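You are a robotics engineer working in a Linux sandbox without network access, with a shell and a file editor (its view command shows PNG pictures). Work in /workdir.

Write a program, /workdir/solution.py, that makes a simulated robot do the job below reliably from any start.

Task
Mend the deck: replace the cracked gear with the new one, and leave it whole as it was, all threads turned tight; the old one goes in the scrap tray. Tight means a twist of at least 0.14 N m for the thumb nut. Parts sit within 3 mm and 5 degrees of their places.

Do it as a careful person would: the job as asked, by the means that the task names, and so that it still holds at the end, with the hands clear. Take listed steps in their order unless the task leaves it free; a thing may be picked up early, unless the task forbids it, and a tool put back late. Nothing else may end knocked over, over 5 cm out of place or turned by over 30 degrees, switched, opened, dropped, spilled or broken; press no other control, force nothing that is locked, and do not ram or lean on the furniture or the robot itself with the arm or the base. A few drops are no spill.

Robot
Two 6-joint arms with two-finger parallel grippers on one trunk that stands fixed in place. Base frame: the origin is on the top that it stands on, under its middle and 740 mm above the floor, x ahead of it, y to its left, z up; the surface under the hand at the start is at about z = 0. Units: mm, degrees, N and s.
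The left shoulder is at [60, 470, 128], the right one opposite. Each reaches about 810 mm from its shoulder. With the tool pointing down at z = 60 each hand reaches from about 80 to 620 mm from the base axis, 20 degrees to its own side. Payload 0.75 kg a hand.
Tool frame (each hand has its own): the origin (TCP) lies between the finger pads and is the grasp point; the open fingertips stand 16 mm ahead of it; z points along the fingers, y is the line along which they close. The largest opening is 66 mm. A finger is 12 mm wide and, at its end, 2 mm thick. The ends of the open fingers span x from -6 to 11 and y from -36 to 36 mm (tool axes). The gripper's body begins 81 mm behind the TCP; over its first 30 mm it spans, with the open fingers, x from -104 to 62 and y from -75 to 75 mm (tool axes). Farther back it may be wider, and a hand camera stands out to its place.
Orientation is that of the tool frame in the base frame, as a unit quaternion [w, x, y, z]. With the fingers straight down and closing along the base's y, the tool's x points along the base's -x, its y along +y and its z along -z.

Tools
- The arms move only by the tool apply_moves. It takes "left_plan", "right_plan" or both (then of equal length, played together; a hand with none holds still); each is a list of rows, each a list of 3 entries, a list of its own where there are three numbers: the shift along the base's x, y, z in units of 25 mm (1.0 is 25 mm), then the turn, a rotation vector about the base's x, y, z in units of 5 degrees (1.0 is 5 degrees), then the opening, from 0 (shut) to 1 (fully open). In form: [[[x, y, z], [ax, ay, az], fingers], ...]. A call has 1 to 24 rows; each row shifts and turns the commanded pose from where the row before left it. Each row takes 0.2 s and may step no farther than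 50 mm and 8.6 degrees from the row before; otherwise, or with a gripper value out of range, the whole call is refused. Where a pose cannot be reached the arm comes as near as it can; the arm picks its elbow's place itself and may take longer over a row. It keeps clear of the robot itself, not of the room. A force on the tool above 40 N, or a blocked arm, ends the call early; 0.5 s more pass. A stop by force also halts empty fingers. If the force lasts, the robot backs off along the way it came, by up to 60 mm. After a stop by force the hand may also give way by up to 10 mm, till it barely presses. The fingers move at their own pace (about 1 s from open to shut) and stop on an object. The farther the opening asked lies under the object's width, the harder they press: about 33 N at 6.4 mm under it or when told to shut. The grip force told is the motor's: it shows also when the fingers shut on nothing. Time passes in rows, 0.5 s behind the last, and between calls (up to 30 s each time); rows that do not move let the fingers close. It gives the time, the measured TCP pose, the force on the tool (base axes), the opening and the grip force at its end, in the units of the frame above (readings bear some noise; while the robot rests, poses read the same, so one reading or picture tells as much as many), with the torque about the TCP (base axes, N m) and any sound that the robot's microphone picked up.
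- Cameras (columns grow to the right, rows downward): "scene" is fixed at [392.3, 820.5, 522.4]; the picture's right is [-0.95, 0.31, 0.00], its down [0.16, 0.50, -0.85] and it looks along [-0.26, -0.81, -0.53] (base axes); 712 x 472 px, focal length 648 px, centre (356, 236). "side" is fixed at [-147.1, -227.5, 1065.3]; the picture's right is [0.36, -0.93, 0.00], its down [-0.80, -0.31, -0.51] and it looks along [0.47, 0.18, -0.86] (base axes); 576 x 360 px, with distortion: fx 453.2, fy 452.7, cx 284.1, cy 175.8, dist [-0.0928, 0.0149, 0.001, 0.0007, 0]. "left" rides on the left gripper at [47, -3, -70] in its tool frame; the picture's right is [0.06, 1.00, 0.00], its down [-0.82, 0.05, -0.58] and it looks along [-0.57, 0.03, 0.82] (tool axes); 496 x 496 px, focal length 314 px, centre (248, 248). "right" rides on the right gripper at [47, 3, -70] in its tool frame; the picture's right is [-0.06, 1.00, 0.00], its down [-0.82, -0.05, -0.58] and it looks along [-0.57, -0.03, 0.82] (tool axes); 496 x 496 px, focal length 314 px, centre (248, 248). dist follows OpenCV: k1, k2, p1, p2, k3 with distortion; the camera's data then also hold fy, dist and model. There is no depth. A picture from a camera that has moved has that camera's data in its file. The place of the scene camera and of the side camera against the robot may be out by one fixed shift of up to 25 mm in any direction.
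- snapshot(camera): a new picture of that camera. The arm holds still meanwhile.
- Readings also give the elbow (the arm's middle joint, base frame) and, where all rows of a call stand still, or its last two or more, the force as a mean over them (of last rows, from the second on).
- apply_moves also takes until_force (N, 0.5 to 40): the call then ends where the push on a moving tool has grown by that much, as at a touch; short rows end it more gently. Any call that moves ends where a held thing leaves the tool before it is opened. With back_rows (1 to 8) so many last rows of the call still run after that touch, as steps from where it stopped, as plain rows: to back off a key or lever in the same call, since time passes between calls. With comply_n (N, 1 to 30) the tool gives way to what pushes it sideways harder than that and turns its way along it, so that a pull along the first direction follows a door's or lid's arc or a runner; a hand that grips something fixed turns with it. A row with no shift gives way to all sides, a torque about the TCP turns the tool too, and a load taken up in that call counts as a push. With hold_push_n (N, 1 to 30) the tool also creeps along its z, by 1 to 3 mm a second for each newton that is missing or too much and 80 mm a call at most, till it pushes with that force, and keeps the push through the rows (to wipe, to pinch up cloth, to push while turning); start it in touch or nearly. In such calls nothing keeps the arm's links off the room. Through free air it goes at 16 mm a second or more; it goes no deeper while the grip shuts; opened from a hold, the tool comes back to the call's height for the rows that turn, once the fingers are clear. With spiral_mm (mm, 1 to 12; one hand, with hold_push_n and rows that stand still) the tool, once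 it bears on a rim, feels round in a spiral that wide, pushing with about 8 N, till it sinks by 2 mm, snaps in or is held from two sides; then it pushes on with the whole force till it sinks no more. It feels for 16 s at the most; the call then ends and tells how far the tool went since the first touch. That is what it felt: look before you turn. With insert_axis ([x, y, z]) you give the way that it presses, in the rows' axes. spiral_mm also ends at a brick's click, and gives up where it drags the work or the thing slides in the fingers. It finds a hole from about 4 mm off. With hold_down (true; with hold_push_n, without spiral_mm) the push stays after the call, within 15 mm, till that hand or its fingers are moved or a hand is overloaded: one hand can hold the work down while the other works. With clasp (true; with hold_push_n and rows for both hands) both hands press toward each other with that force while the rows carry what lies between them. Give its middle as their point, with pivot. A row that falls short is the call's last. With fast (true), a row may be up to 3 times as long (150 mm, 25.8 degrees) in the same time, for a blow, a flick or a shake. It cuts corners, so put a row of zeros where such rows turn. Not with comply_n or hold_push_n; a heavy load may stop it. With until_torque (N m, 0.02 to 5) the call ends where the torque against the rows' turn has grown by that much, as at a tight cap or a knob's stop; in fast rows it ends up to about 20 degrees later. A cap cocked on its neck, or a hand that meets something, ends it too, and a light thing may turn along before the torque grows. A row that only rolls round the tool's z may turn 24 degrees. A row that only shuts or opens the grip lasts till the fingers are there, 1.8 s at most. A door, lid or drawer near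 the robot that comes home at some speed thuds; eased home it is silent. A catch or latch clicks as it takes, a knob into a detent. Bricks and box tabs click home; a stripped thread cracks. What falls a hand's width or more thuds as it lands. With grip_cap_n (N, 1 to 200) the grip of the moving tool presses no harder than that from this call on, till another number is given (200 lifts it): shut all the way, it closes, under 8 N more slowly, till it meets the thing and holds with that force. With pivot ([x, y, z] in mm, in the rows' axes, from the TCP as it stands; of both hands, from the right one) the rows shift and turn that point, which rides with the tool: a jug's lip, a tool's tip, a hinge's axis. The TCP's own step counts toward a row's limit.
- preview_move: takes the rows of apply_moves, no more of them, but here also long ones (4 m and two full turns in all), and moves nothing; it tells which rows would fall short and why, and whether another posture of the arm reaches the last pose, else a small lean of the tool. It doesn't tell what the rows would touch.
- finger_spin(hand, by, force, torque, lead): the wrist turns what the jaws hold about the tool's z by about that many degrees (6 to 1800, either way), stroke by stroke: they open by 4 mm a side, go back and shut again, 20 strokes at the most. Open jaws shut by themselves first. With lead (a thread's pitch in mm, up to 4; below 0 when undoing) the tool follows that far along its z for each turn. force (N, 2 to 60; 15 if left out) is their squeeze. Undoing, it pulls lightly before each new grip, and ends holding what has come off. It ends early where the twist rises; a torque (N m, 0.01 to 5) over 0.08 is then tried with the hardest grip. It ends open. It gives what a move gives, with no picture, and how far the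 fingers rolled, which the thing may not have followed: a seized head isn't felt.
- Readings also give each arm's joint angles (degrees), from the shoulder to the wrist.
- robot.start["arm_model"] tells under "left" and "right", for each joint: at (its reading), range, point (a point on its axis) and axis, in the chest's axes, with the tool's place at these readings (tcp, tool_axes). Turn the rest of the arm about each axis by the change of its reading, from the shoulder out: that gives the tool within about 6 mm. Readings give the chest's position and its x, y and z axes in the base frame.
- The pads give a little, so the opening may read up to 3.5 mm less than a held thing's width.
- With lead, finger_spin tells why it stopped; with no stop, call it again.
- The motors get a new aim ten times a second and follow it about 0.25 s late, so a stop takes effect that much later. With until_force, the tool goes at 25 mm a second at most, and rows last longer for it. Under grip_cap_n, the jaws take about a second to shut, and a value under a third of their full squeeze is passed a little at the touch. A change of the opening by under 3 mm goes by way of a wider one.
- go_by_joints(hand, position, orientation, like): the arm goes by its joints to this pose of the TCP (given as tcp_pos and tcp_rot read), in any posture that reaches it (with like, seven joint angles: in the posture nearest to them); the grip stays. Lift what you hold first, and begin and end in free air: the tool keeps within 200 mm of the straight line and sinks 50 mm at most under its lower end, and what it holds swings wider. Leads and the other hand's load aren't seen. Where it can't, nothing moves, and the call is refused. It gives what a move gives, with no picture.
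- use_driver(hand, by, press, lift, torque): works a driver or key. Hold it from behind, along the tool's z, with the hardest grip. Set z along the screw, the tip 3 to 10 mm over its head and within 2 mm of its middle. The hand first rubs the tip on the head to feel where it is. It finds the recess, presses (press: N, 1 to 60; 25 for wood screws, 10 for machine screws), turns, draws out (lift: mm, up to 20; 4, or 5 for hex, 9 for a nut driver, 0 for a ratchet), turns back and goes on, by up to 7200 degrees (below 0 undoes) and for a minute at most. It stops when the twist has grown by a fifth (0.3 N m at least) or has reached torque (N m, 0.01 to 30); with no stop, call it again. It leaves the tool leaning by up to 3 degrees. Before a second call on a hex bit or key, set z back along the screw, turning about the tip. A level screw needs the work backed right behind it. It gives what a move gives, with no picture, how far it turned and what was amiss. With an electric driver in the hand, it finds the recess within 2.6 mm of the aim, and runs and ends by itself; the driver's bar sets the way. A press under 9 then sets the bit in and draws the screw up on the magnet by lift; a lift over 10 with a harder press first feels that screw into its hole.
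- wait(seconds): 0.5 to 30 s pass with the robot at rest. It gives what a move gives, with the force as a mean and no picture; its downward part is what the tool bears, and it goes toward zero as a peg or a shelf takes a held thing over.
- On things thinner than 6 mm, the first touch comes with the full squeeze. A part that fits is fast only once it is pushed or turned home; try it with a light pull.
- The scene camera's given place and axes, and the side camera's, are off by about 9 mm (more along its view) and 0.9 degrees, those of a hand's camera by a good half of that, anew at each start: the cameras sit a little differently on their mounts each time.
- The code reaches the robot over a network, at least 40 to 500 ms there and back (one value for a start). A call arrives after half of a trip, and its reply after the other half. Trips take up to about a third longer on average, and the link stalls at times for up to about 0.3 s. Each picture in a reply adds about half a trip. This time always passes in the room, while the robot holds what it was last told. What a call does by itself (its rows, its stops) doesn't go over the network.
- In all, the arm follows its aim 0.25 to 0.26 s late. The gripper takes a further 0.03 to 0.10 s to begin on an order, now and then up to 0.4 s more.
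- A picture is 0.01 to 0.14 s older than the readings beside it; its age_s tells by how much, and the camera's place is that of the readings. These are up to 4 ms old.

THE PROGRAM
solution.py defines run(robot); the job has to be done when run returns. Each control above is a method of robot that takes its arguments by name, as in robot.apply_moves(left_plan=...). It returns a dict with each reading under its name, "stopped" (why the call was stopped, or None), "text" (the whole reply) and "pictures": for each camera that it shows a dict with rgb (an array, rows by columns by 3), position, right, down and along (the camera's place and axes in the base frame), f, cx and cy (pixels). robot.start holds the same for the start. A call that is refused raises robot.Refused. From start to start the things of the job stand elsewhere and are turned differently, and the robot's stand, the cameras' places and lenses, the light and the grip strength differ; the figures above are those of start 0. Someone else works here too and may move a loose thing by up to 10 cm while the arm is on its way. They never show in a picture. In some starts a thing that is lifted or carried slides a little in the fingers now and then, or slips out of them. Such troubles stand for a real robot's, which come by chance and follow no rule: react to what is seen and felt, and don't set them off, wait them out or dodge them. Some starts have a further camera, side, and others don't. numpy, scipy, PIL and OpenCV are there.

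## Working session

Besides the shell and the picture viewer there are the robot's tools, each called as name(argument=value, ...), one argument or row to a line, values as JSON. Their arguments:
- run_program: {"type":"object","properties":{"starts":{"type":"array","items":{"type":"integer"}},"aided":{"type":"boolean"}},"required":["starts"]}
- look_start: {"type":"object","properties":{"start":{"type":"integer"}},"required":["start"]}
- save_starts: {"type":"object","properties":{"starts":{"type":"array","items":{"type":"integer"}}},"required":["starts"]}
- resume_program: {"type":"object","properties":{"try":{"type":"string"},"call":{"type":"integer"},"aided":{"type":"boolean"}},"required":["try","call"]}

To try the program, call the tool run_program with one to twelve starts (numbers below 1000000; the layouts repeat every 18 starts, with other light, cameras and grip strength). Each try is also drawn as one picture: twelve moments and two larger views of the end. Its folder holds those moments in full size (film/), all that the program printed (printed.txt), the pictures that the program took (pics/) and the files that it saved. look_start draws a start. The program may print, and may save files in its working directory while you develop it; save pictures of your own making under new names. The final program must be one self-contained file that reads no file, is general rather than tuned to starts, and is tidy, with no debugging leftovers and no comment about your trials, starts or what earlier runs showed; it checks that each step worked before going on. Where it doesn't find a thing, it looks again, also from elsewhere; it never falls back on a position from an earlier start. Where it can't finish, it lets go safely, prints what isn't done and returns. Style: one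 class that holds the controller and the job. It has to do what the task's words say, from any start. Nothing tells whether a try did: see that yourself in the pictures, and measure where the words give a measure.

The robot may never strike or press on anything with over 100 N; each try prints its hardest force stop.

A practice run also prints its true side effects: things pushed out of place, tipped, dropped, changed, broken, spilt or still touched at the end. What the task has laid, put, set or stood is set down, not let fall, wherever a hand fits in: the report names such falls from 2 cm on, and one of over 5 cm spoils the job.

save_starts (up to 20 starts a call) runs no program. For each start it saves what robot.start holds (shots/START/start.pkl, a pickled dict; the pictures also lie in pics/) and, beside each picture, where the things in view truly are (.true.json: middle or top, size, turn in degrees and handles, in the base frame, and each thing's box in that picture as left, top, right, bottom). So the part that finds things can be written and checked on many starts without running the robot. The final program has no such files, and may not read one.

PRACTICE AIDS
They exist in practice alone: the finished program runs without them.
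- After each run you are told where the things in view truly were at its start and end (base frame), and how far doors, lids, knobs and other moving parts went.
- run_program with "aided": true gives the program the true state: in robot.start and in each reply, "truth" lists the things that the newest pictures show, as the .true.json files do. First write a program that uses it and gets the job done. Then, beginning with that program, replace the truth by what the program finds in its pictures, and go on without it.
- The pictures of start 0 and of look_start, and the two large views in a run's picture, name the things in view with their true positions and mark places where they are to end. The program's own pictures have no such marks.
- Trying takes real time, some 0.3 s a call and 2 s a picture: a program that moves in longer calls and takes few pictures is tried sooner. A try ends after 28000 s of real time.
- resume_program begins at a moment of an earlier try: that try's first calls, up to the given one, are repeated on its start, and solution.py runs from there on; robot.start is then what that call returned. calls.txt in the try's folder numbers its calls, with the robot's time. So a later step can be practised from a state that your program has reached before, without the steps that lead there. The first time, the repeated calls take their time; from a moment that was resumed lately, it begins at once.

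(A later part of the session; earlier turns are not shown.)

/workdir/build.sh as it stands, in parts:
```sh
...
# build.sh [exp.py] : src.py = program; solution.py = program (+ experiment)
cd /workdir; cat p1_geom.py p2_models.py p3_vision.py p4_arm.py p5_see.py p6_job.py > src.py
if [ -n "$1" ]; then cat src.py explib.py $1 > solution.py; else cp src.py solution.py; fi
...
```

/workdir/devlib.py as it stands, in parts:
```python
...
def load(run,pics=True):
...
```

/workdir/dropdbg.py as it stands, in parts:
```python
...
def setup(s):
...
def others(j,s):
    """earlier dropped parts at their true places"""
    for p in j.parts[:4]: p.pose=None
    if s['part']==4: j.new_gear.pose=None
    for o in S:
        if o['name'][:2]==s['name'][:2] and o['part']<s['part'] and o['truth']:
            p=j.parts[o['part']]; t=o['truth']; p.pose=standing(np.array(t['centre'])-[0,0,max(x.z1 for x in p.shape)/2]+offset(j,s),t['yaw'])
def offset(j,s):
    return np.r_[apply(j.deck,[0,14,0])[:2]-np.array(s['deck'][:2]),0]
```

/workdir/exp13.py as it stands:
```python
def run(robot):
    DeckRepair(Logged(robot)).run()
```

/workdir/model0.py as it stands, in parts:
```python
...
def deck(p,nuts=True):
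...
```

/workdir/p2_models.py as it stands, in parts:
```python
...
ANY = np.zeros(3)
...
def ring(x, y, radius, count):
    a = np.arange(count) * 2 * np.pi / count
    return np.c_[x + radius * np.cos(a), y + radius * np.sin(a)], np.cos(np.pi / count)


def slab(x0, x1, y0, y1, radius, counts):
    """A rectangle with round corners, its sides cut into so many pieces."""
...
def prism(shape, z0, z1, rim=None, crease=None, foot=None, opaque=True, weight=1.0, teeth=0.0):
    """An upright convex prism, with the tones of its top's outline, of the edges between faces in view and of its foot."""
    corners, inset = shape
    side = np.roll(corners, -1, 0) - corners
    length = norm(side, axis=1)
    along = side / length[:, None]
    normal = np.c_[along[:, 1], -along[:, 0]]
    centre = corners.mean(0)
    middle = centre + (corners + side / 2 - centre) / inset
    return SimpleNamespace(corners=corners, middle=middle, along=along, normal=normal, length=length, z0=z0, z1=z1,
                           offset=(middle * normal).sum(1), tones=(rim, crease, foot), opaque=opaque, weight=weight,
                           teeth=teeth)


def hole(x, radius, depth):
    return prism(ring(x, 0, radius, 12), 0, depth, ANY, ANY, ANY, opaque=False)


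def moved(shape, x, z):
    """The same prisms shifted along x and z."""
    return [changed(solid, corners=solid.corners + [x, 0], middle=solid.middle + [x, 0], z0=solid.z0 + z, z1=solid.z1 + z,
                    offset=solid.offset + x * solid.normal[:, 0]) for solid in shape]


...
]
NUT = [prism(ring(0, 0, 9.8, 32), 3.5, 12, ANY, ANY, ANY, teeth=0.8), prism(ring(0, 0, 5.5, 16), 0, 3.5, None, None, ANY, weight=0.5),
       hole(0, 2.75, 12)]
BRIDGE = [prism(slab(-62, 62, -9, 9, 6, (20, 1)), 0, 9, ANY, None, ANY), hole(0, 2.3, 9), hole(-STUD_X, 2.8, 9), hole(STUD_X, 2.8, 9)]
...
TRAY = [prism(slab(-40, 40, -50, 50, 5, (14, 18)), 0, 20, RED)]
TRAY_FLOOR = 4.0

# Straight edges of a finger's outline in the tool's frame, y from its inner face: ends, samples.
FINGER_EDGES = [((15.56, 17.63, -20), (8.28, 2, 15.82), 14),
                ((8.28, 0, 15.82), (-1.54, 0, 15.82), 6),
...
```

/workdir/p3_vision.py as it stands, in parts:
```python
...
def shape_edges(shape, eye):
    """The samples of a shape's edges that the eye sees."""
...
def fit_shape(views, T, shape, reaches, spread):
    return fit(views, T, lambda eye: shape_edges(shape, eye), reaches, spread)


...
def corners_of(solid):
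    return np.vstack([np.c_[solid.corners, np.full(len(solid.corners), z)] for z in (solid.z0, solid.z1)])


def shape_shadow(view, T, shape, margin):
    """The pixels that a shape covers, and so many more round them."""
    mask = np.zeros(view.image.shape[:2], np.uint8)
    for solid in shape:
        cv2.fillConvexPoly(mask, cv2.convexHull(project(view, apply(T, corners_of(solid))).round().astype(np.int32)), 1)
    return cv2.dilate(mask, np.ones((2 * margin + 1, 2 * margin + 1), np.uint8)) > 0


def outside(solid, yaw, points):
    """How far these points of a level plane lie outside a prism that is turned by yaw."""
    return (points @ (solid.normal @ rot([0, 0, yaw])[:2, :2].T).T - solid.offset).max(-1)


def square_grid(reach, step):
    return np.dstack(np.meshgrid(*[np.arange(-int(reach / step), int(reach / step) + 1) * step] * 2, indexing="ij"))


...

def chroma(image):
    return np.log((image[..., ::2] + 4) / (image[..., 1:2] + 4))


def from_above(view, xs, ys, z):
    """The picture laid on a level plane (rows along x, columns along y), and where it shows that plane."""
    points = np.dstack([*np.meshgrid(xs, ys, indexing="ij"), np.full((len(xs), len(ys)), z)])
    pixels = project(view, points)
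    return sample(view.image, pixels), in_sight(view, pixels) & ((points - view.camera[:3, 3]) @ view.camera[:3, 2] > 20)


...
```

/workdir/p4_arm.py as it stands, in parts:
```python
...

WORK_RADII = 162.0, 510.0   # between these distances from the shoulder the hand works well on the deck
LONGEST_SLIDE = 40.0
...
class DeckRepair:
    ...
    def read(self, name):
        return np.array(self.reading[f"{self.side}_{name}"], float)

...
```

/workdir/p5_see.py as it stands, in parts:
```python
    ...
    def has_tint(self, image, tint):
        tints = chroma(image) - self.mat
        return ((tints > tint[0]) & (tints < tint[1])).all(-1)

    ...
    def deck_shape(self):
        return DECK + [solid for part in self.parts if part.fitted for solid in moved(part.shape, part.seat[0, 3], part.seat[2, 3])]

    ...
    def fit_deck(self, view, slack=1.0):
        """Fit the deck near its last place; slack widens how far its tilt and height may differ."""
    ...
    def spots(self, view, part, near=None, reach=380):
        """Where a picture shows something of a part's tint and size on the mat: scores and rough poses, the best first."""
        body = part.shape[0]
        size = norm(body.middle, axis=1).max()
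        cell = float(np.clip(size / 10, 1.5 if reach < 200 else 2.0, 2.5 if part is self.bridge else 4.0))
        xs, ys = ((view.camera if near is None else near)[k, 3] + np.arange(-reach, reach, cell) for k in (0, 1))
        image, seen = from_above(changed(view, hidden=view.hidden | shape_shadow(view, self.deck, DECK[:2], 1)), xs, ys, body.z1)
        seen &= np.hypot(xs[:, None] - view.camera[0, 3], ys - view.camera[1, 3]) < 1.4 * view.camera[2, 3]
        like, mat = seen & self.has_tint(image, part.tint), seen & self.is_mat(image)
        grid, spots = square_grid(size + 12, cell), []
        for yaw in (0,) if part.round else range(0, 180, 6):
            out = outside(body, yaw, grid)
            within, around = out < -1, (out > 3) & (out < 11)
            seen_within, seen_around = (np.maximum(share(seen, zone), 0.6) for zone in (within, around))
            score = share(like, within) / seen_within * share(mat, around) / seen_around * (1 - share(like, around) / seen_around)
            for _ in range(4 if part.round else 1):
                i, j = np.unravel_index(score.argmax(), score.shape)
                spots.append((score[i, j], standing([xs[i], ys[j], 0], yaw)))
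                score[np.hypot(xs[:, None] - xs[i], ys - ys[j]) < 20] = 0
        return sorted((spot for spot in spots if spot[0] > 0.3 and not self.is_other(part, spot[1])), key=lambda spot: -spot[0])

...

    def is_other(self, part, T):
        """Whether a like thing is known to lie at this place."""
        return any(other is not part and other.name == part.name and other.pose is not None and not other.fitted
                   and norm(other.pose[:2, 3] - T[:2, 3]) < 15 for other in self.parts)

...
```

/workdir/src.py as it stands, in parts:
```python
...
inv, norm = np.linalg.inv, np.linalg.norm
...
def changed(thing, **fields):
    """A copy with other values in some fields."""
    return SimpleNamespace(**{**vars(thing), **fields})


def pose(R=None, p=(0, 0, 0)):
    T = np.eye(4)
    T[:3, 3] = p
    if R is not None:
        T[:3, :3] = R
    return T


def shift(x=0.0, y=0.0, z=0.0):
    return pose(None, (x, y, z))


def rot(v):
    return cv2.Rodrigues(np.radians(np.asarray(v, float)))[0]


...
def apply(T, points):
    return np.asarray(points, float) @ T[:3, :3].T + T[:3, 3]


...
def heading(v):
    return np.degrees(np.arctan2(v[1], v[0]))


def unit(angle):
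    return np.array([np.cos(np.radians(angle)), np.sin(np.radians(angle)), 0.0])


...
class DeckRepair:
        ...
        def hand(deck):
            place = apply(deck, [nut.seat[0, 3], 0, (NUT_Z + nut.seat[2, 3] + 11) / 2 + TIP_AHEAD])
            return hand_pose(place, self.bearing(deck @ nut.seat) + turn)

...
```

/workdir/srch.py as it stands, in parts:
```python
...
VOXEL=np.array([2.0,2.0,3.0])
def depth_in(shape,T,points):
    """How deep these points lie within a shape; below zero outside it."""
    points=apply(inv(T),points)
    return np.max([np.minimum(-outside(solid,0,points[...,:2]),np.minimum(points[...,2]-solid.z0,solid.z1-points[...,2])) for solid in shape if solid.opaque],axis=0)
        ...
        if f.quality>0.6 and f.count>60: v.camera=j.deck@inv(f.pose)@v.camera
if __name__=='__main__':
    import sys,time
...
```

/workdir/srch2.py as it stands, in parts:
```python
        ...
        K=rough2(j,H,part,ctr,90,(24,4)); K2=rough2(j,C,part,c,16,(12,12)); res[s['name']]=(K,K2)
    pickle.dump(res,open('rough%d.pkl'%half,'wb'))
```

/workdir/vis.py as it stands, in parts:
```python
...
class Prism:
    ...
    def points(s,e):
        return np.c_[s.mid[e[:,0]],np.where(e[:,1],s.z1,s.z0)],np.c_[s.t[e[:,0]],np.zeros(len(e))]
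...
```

View /tmp/m.png

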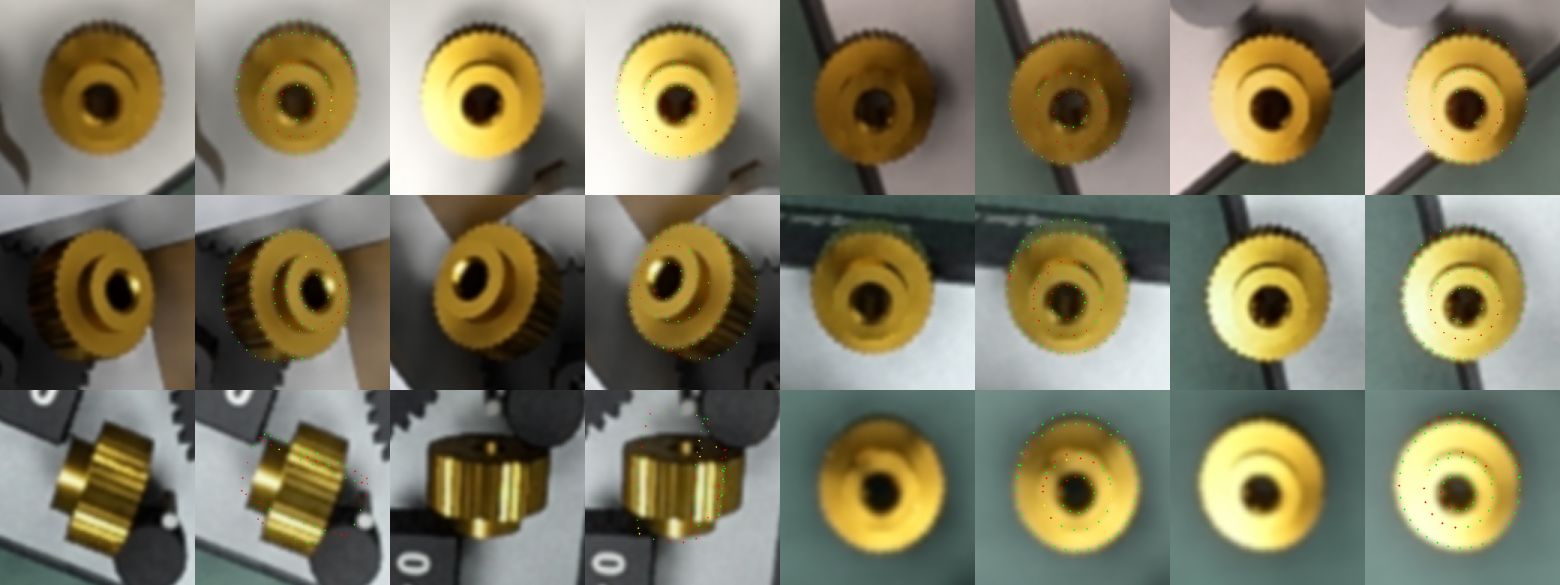

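```bash
cd /workdir
python3 - <<'EOF'
p=open('p2_models.py').read()
p=p.replace('''NUT = [prism(ring(0, 0, 9.8, 32), 3.5, 12, ANY, ANY, ANY, teeth=0.8), prism(ring(0, 0, 5.5, 16), 0, 3.5, None, None, ANY, weight=0.5),
       hole(0, 2.75, 12)]''','''NUT = [prism(ring(0, 0, 9.8, 32), 3.5, 12, ANY, ANY, ANY, teeth=0.8), prism(ring(0, 0, 5.6, 16), 0, 3.5, ANY, ANY, ANY, weight=0.6),
       hole(0, 2.75, 12)]''')
p=p.replace('''TRAY_FLOOR = 4.0
''','''TRAY_FLOOR = 4.0
TRAY_WALLS = [prism(slab(*sides, 0.05, (1, 1)), 0, height) for *sides, height in (
    (-40, 40, -50, 50, TRAY_FLOOR), (-40, -36, -50, 50, 20), (36, 40, -50, 50, 20), (-40, 40, -50, -46, 20), (-40, 40, 46, 50, 20))]
''')
open('p2_models.py','w').write(p)
p=open('p3_vision.py').read()
p=p.replace('''def chroma(image):''','''def depth_in(things, points):
    """How deep these points lie in the bench or in one of the things (poses and shapes); below zero in free air."""
    depth = -points[..., 2]
    for T, shape in things:
        own = apply(inv(T), points)
        for solid in shape:
            near = (own[..., 2] < solid.z1 + 12) & (norm(own[..., :2] - solid.centre, axis=-1) < solid.size + 12) & solid.opaque
            x, y, z = own[near].T
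            depth[near] = np.maximum(depth[near], np.min([-outside(solid, 0, np.c_[x, y]), z - solid.z0, solid.z1 - z], axis=0))
    return depth


def points_in(shape, levels, step=4.0):
    """A grid of points in each prism of a shape, at these shares of its height."""
    grid = square_grid(64, step).reshape(-1, 2)
    return np.array([(*point, solid.z0 + level * (solid.z1 - solid.z0)) for solid in shape if solid.opaque
                     for point in grid[outside(solid, 0, grid) < -1.5] for level in levels])


def surface_of(shape):
    return np.vstack([points_in(shape, (0, 1)), *(corners_of(solid) for solid in shape)])


def middle_of(shape):
    """The pose of the middle of a shape's main body."""
    return shift(z=(shape[0].z0 + shape[0].z1) / 2)


def all_turns(part):
    """The ways in which a part may lie, closely spaced."""
    if part.round:
        return [rot(tilt * unit(way)) for tilt in range(0, 181, 15)
                for way in np.linspace(0, 360, max(1, round(24 * np.sin(np.radians(tilt)))), endpoint=False)]
    return [rot([0, 0, yaw]) @ rot([0, pitch, 0]) @ rot([roll, 0, 0])
            for yaw in range(0, 180, 3) for pitch in range(-48, 49, 8) for roll in (0, 90)]


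def edge_volumes(image):
    """For a picture laid on a stack of level planes, how clearly each point lies on an edge of each of twelve headings."""
    along_x, along_y = np.gradient(image, axis=(0, 1))
    slopes = np.array([norm(along_x * float(way[1]) - along_y * float(way[0]), axis=-1) for way in map(unit, range(0, 180, 15))])
    clearness = slopes / (slopes + 6)
    return clearness - 0.6 * np.roll(clearness, 6, axis=0)


def chroma(image):''')
open('p3_vision.py','w').write(p)
p=open('p2_models.py').read()
p=p.replace('''opaque=opaque, weight=weight,
                           teeth=teeth)''','''opaque=opaque, weight=weight,
                           teeth=teeth, centre=centre, size=norm(middle - centre, axis=1).max())''')
p=p.replace('''offset=solid.offset + x * solid.normal[:, 0]) for solid in shape]''','''centre=solid.centre + [x, 0], offset=solid.offset + x * solid.normal[:, 0]) for solid in shape]''')
open('p2_models.py','w').write(p)
p=open('p4_arm.py').read()
p=p.replace('''WORK_RADII =''','''VOXEL = np.array([2.0, 2.0, 3.0])   # the grid on which a fallen part is sought

WORK_RADII =''')
open('p4_arm.py','w').write(p)
p=open('p5_see.py').read()
p=p.replace('''        size = norm(body.middle, axis=1).max()
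        cell = float(np.clip(size / 10''','''        cell = float(np.clip(body.size / 10''').replace("square_grid(size + 12, cell)","square_grid(body.size + 12, cell)")
p=p.replace('''    def is_other(self''','''    def things_but(self, part):
        """The poses and shapes of the known things other than this part."""
        return [(self.deck, self.deck_shape())] + [(other.pose, TRAY_WALLS if other is self.tray else other.shape) for other in self.parts
                                                   if other is not part and other.pose is not None and not other.fitted]

    def evidence(self, views, part, xs, ys, zs):
        """For each point of a grid: how clearly the pictures show edges of twelve headings, and the inside of this part."""
        sums, count = 0, 0
        for view in views:
            view = changed(view, image=cv2.GaussianBlur(view.image, (0, 0), view.f / view.camera[2, 3]))
            image, seen = (np.stack(layers, 2) for layers in zip(*(from_above(view, xs, ys, z) for z in zs)))
            sums = sums + seen * np.concatenate([edge_volumes(image), [np.float32(0.3) * self.has_tint(image, part.tint)]])
            count = count + seen.astype(np.float32)
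        volumes = sums / np.maximum(count, 3)
        volumes[-1] -= depth_in(self.things_but(part), np.stack(np.meshgrid(xs, ys, zs, indexing="ij"), -1)) > 0.5
        return volumes

    def rough_poses(self, views, part, place, reach):
        """Try a part in every posture at every point of a grid round a place; the likeliest poses, few of them alike."""
        middle = middle_of(part.shape)
        shape = moved(part.shape, 0, -middle[2, 3])
        rim = np.ceil((shape[0].size + 8) / VOXEL).astype(int)
        corner, size = np.r_[place[:2] - reach, -3], (np.array([2 * reach, 2 * reach, 72]) / VOXEL).astype(int)
        volumes = self.evidence(views, part, *(corner[k] + VOXEL[k] * np.arange(-rim[k], size[k] + rim[k]) for k in range(3)))
        volumes, inner, peaks = np.ascontiguousarray(volumes.transpose(0, 3, 1, 2)), points_in(shape, [0.5], max(5, shape[0].size / 6)), []

        def mean(kinds, points):
            return sum(volumes[kind, k:k + size[2], i:i + size[0], j:j + size[1]]
                       for kind, (i, j, k) in zip(kinds, np.round(points / VOXEL).astype(int) + rim)) / len(points)

        for R in all_turns(part):
            rows = shape_edges(shape, 1000 * R[2])
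            rows = rows[np.abs(rows[:, 3:6] @ R[2]) < 0.85]
            rows = rows[::max(1, len(rows) // 36)]
            headings = np.round(heading(R @ rows[:, 3:6].T) / 15).astype(int) % 12
            score = mean(headings, rows[:, :3] @ R.T) + mean([-1] * len(inner), inner @ R.T)
            for _ in range(3):
                k, i, j = np.unravel_index(score.argmax(), score.shape)
                peaks.append((score[k, i, j], pose(R, corner + VOXEL * (i, j, k))))
                score[:, max(i - 7, 0):i + 8, max(j - 7, 0):j + 8] = -9
        chosen, axis = [], 2 if part.round else 0
        for _, T in sorted(peaks, key=lambda peak: -peak[0]):
            near = [other for other in chosen if norm(other[:3, 3] - T[:3, 3]) < 15]
            if len(chosen) < 30 and len(near) < 8 and all(other[:3, 2] @ T[:3, 2] < 0.85 for other in near):
                chosen.append(T)
        return [T @ inv(middle) for T in chosen]

    def judge(self, views, part, guess):
        """Fit a part freely; its merit tells how well its edges and its tint show, and whether something bears it."""
        middle = middle_of(part.shape)
        found = fit_shape(views, guess @ middle, moved(part.shape, 0, -middle[2, 3]), (5, 3, 2, 2), (12, 8, 3, 3, 3, 3))
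        found.pose = found.pose @ inv(middle)
        counts = np.zeros((2, 2))
        for view in views:
            like, within, around = (self.has_tint(view.image, part.tint), *(shape_shadow(view, found.pose, part.shape, k) for k in (0, 5)))
            counts += [[(zone & like).sum(), zone.sum()] for zone in (within & ~view.hidden, around & ~within & ~view.hidden)]
        found.within, found.around = counts[:, 0] / np.maximum(counts[:, 1], 1)
        found.sunk = depth_in(self.things_but(part), apply(found.pose, surface_of(part.shape))).max()
        return found

    def is_other(self''')
open('p5_see.py','w').write(p)
EOF
./build.sh; cat > an50.py <<'EOF'
from dropdbg import *
import sys,time
def register(j,views):
    for v in views:
        f=j.fit_deck(v,3)
        if f.quality>0.6 and f.count>60: v.camera=j.deck@inv(f.pose)@v.camera
def tilt_of(T): return np.degrees(np.arccos(np.clip(T[2,2],-1,1)))
def err(j,s,part,T):
    c=np.array(s['truth']['centre'])+offset(j,s); t=tilt_of(T); tt=s['truth']['tilt']
    if not part.round: t,tt=min(t,180-t),min(tt,180-tt)
    return norm(apply(T,[0,0,max(x.z1 for x in part.shape)/2])-c),t-tt
if __name__=='__main__':
    res={}; half=int(sys.argv[1])
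    for n,s in enumerate(S):
        if n%2!=half or not s['close'] or s['name'] in ('19_2','21_2','23_2','25_2','21_3','28_3','29_3','32_3','34_3','28_1','34_2','22_4'): continue
        j,part,H,C=setup(s); others(j,s); register(j,H); register(j,C); t=time.time()
        c=np.array(s['truth']['centre'])+offset(j,s); d=c-s['mid']; ctr=s['mid']+d*max(0,1-70/norm(d[:2]))
        for tag,V,pl,reach in (('H',H,ctr,90),('C',C,c,20)):
            F=[j.judge(V,part,T) for T in j.rough_poses(V,part,pl,reach)]
            for f in F: f.err=err(j,s,part,f.pose)
            res[s['name'],tag]=F
        dt=time.time()-t
        other=j.new_gear if s['part']<2 else j.nuts[0] if s['part']==4 and s['name'][:2] in ('23','25') else None
        if s['part']==1 and n%3==0: other=j.bridge
        if other is not None:
            part.pose=max(res[s['name'],'H'],key=lambda f:-f.err[0]).pose
            other=changed(other,fitted=False) if other is not j.new_gear else other
            res[s['name']+' '+other.name[:6],'N']=[j.judge(H,other,T) for T in j.rough_poses(H,other,ctr,90)]
        print(s['name'],'%.0f'%dt,end='; ',flush=True)
    pickle.dump(res,open('rough%d.pkl'%half,'wb'))
EOF
export OMP_NUM_THREADS=1 OPENBLAS_NUM_THREADS=1; (python3 an50.py 0 & python3 an50.py 1; wait); echo
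cat > an51.py <<'EOF'
from dropdbg import *
res={**pickle.load(open('rough0.pkl','rb')),**pickle.load(open('rough1.pkl','rb'))}
def merit(f,a=.3,b=.15,c=.04): return f.quality+a*(f.within-1)-b*f.around-c*np.clip(abs(f.sunk)-1,0,6)
d=lambda f:'m%.2f q%.2f w%.1f a%.1f s%+.1f'%(merit(f),f.quality,f.within,f.around,f.sunk) if f else 'None'
if __name__=='__main__':
  for s in S:
    o=''
    for tag in 'HC':
        F=res.get((s['name'],tag))
        if not F: continue
        ok=lambda f:f.err[0]<6 and abs(f.err[1])<16
        g=max([f for f in F if ok(f)],key=merit,default=None); b=max([f for f in F if not ok(f)],key=merit,default=None)
        o+=' %s %s| %.2f e%.0f %+.0f %s'%(tag,d(g),merit(b),*b.err,'!!' if g is None or merit(b)>merit(g)-.02 else '  ')
    if o: print(s['name'],'%3d'%s['truth']['tilt'],o)
  print([(k[0],round(float(max(map(merit,F))),2)) for k,F in res.items() if k[1]=='N'])
EOF
python3 an51.py
```

```text
18_1 11; 18_2 12; 18_5 13; 19_1 11; 20_1 11; 20_2 11; 20_4 13; 20_3 38; 21_1 10; 20_5 12; 21_5 11; 22_1 10; 22_3 39; 22_2 9; 22_5 10; 23_1 7; 23_4 14; 25_1 13; 23_3 42; 23_5 9; 25_3 32; 25_4 12; 25_5 12; 26_1 9; 26_2 9; 26_3 36; 26_4 14; 26_5 15; 29_1 11; 28_2 13; 32_1 13; 28_5 16; 34_1 12; 29_2 12; 29_5 16; 32_2 11; 32_5 14; 34_5 16; 
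18_1   0  H m0.93 q0.96 w0.9 a0.0 s-0.4| 0.67 e0 +24    C m0.90 q0.93 w0.9 a0.0 s-0.7| 0.47 e3 +174   
18_2 180  H m0.79 q0.84 w0.9 a0.0 s+0.3| 0.93 e106 -178 !! C m0.74 q0.77 w0.9 a0.0 s-0.2| 0.80 e4 -179 !!
18_5 138  H None| 0.33 e4 -19 !! C m0.27 q0.45 w1.0 a0.7 s+2.9| 0.19 e3 -17   
19_1 180  H m0.73 q0.86 w0.6 a0.0 s-0.1| 0.68 e4 -178    C m0.73 q0.76 w0.9 a0.0 s+0.1| 0.78 e4 -179 !!
20_1 180  H m0.76 q0.85 w0.7 a0.0 s-0.4| 0.76 e71 -178 !! C m0.17 q0.28 w0.8 a0.3 s+0.9| 0.63 e4 -174 !!
20_2 180  H m0.83 q0.87 w0.9 a0.0 s-0.2| 0.79 e4 -175    C m0.70 q0.73 w0.9 a0.0 s+0.1| 0.79 e4 -179 !!
20_3   0  H m0.87 q0.90 w1.0 a0.1 s-0.3| 0.37 e52 +1    C m0.84 q0.87 w0.9 a0.1 s-0.3| 0.35 e21 +2   
20_4 152  H m0.64 q0.66 w1.0 a0.1 s+1.1| 0.44 e10 -116    C m0.51 q0.63 w1.0 a0.2 s+3.1| 0.38 e8 -119   
20_5 132  H m0.69 q0.83 w1.0 a0.9 s+0.4| 0.35 e13 -76    C m0.53 q0.67 w1.0 a0.9 s+0.1| 0.26 e4 +33   
21_1 180  H m0.66 q0.77 w0.7 a0.0 s+0.6| 0.63 e4 -178    C m0.65 q0.68 w0.9 a0.0 s+0.7| 0.66 e5 -178 !!
21_5  21  H m0.55 q0.67 w1.0 a0.8 s+0.7| 0.37 e11 +139    C m0.36 q0.48 w1.0 a0.8 s+0.9| 0.21 e7 +131   
22_1   0  H m0.75 q0.86 w0.6 a0.0 s-0.3| 0.46 e3 +178    C m0.71 q0.77 w0.8 a0.0 s-0.2| 0.36 e5 +38   
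22_2   0  H m0.60 q0.73 w0.6 a0.1 s-0.2| 0.86 e87 +3 !! C m0.46 q0.58 w0.6 a0.1 s+0.0| 0.31 e3 +22   
22_3 180  H m0.81 q0.83 w0.9 a0.0 s-0.2| 0.35 e16 +3    C m0.72 q0.74 w0.9 a0.0 s+1.0| 0.13 e13 +17   
22_5 138  H m0.87 q0.90 w1.0 a0.1 s+1.0| 0.26 e149 +19    C m0.76 q0.80 w1.0 a0.3 s+0.5| 0.32 e6 +32   
23_1 136  H m0.83 q0.88 w0.9 a0.2 s+0.2| 0.90 e100 -135 !! C m0.78 q0.84 w0.9 a0.2 s+0.1| 0.29 e7 -30   
23_3   3  H m0.69 q0.86 w0.9 a0.9 s-1.3| 0.27 e23 +6    C m0.76 q0.89 w1.0 a0.8 s-0.3| 0.02 e22 +20   
23_4   3  H m0.69 q0.74 w0.9 a0.1 s+1.6| 0.50 e13 +171    C m0.76 q0.81 w1.0 a0.1 s+1.4| 0.43 e13 +169   
23_5   0  H m0.69 q0.72 w1.0 a0.1 s+1.3| 0.48 e9 +171    C m0.80 q0.84 w1.0 a0.1 s+1.5| 0.35 e12 +168   
25_1  90  H m0.31 q0.49 w0.6 a0.4 s-0.1| 0.33 e63 -6 !! C m0.36 q0.48 w0.8 a0.3 s-0.7| 0.29 e5 +65   
25_3 180  H m0.71 q0.81 w1.0 a0.6 s-0.2| 0.25 e20 +6    C m0.79 q0.90 w1.0 a0.7 s-0.3| 0.07 e14 +31   
25_4 159  H m0.65 q0.70 w0.9 a0.2 s+1.1| 0.39 e5 -21    C m0.47 q0.53 w0.9 a0.2 s+1.1| 0.33 e3 -25   
25_5   0  H m0.62 q0.73 w1.0 a0.7 s-0.1| 0.28 e103 +147    C m0.59 q0.71 w1.0 a0.8 s+0.9| 0.38 e3 +161   
26_1   0  H m0.82 q0.94 w0.6 a0.0 s-0.6| 0.42 e3 +178    C m0.90 q0.92 w0.9 a0.0 s-0.8| 0.48 e3 +179   
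26_2 180  H m0.71 q0.84 w0.6 a0.1 s-0.2| 0.92 e79 -178 !! C m0.63 q0.69 w0.8 a0.0 s-0.0| 0.64 e4 -178 !!
26_3  22  H m0.82 q0.92 w0.9 a0.2 s+1.5| 0.38 e51 -1    C m0.78 q0.84 w0.9 a0.2 s+1.2| 0.24 e17 -1   
26_4 174  H m0.71 q0.74 w0.9 a0.1 s+0.6| 0.34 e6 -37    C m0.62 q0.68 w1.0 a0.2 s+1.3| 0.37 e3 -24   
26_5 176  H m0.50 q0.64 w1.0 a0.9 s+0.2| 0.33 e5 -35    C m0.51 q0.66 w1.0 a1.0 s+0.3| 0.30 e10 -168   
28_2   0  H m0.83 q0.92 w0.7 a0.0 s-1.1| 0.45 e4 +179    C m0.87 q0.90 w0.9 a0.1 s-1.1| 0.47 e5 +179   
28_5 180  H m0.65 q0.69 w1.0 a0.1 s+1.7| 0.40 e13 -172    C m0.77 q0.80 w1.0 a0.1 s+0.3| 0.35 e4 -34   
29_1 180  H m0.82 q0.88 w0.8 a0.0 s-0.1| 0.78 e4 -179    C m0.79 q0.82 w0.9 a0.0 s+0.3| 0.81 e5 -179 !!
29_2  90  H m0.79 q0.84 w0.9 a0.0 s-0.2| 0.73 e131 +89    C m0.39 q0.49 w0.8 a0.2 s+0.8| 0.33 e2 +53   
29_5 180  H m0.53 q0.65 w1.0 a0.8 s+0.3| 0.45 e2 -18    C m0.31 q0.51 w1.0 a0.9 s+2.6| 0.29 e5 -25 !!
32_1 180  H m0.79 q0.82 w0.9 a0.0 s+0.3| 0.76 e5 -178    C m0.71 q0.75 w0.9 a0.0 s+0.4| 0.71 e5 -178 !!
32_2 180  H m0.35 q0.55 w0.7 a0.1 s-3.8| 0.68 e129 -0 !! C m0.79 q0.81 w1.0 a0.1 s+1.0| 0.68 e4 -178   
32_5  14  H m0.53 q0.69 w1.0 a0.9 s-1.7| 0.53 e9 +143 !! C m0.61 q0.75 w1.0 a0.9 s-0.8| 0.37 e12 +149   
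34_1   0  H m0.97 q1.00 w0.9 a0.0 s-0.6| 0.86 e107 +1    C m0.91 q0.94 w0.9 a0.0 s-0.8| 0.51 e3 +179   
34_5  14  H m0.64 q0.74 w1.0 a0.6 s+0.1| 0.49 e9 +144    C m0.69 q0.80 w1.0 a0.7 s-0.3| 0.36 e10 +139   
[('18_1 new ge', 0.3), ('20_2 bridge', 0.17), ('21_1 new ge', 0.19), ('22_1 new ge', 0.24), ('25_1 new ge', 0.32), ('25_5 thumb ', 0.31), ('26_2 bridge', 0.16), ('29_1 new ge', 0.26), ('32_1 new ge', 0.22), ('34_1 new ge', 0.23), ('18_2 new ge', 0.28), ('19_1 new ge', 0.21), ('20_1 new ge', 0.24), ('22_2 bridge', 0.24), ('23_1 new ge', 0.27), ('23_5 thumb ', 0.15), ('26_1 new ge', 0.28), ('28_2 new ge', 0.21), ('29_2 bridge', 0.23), ('32_2 new ge', 0.23)]
```

```bash
cd /workdir && cat build.sh && wc -l p*.py explib.py exp13.py exp15.py
```

```text
#!/bin/bash
# build.sh [exp.py] : src.py = program; solution.py = program (+ experiment)
cd /workdir; cat p1_geom.py p2_models.py p3_vision.py p4_arm.py p5_see.py p6_job.py > src.py
if [ -n "$1" ]; then cat src.py explib.py $1 > solution.py; else cp src.py solution.py; fi
python3 -m py_compile solution.py
  137 p1_geom.py
   90 p2_models.py
  247 p3_vision.py
  219 p4_arm.py
  237 p5_see.py
  479 p6_job.py
   70 explib.py
    2 exp13.py
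   37 exp15.py
 1518 total
```

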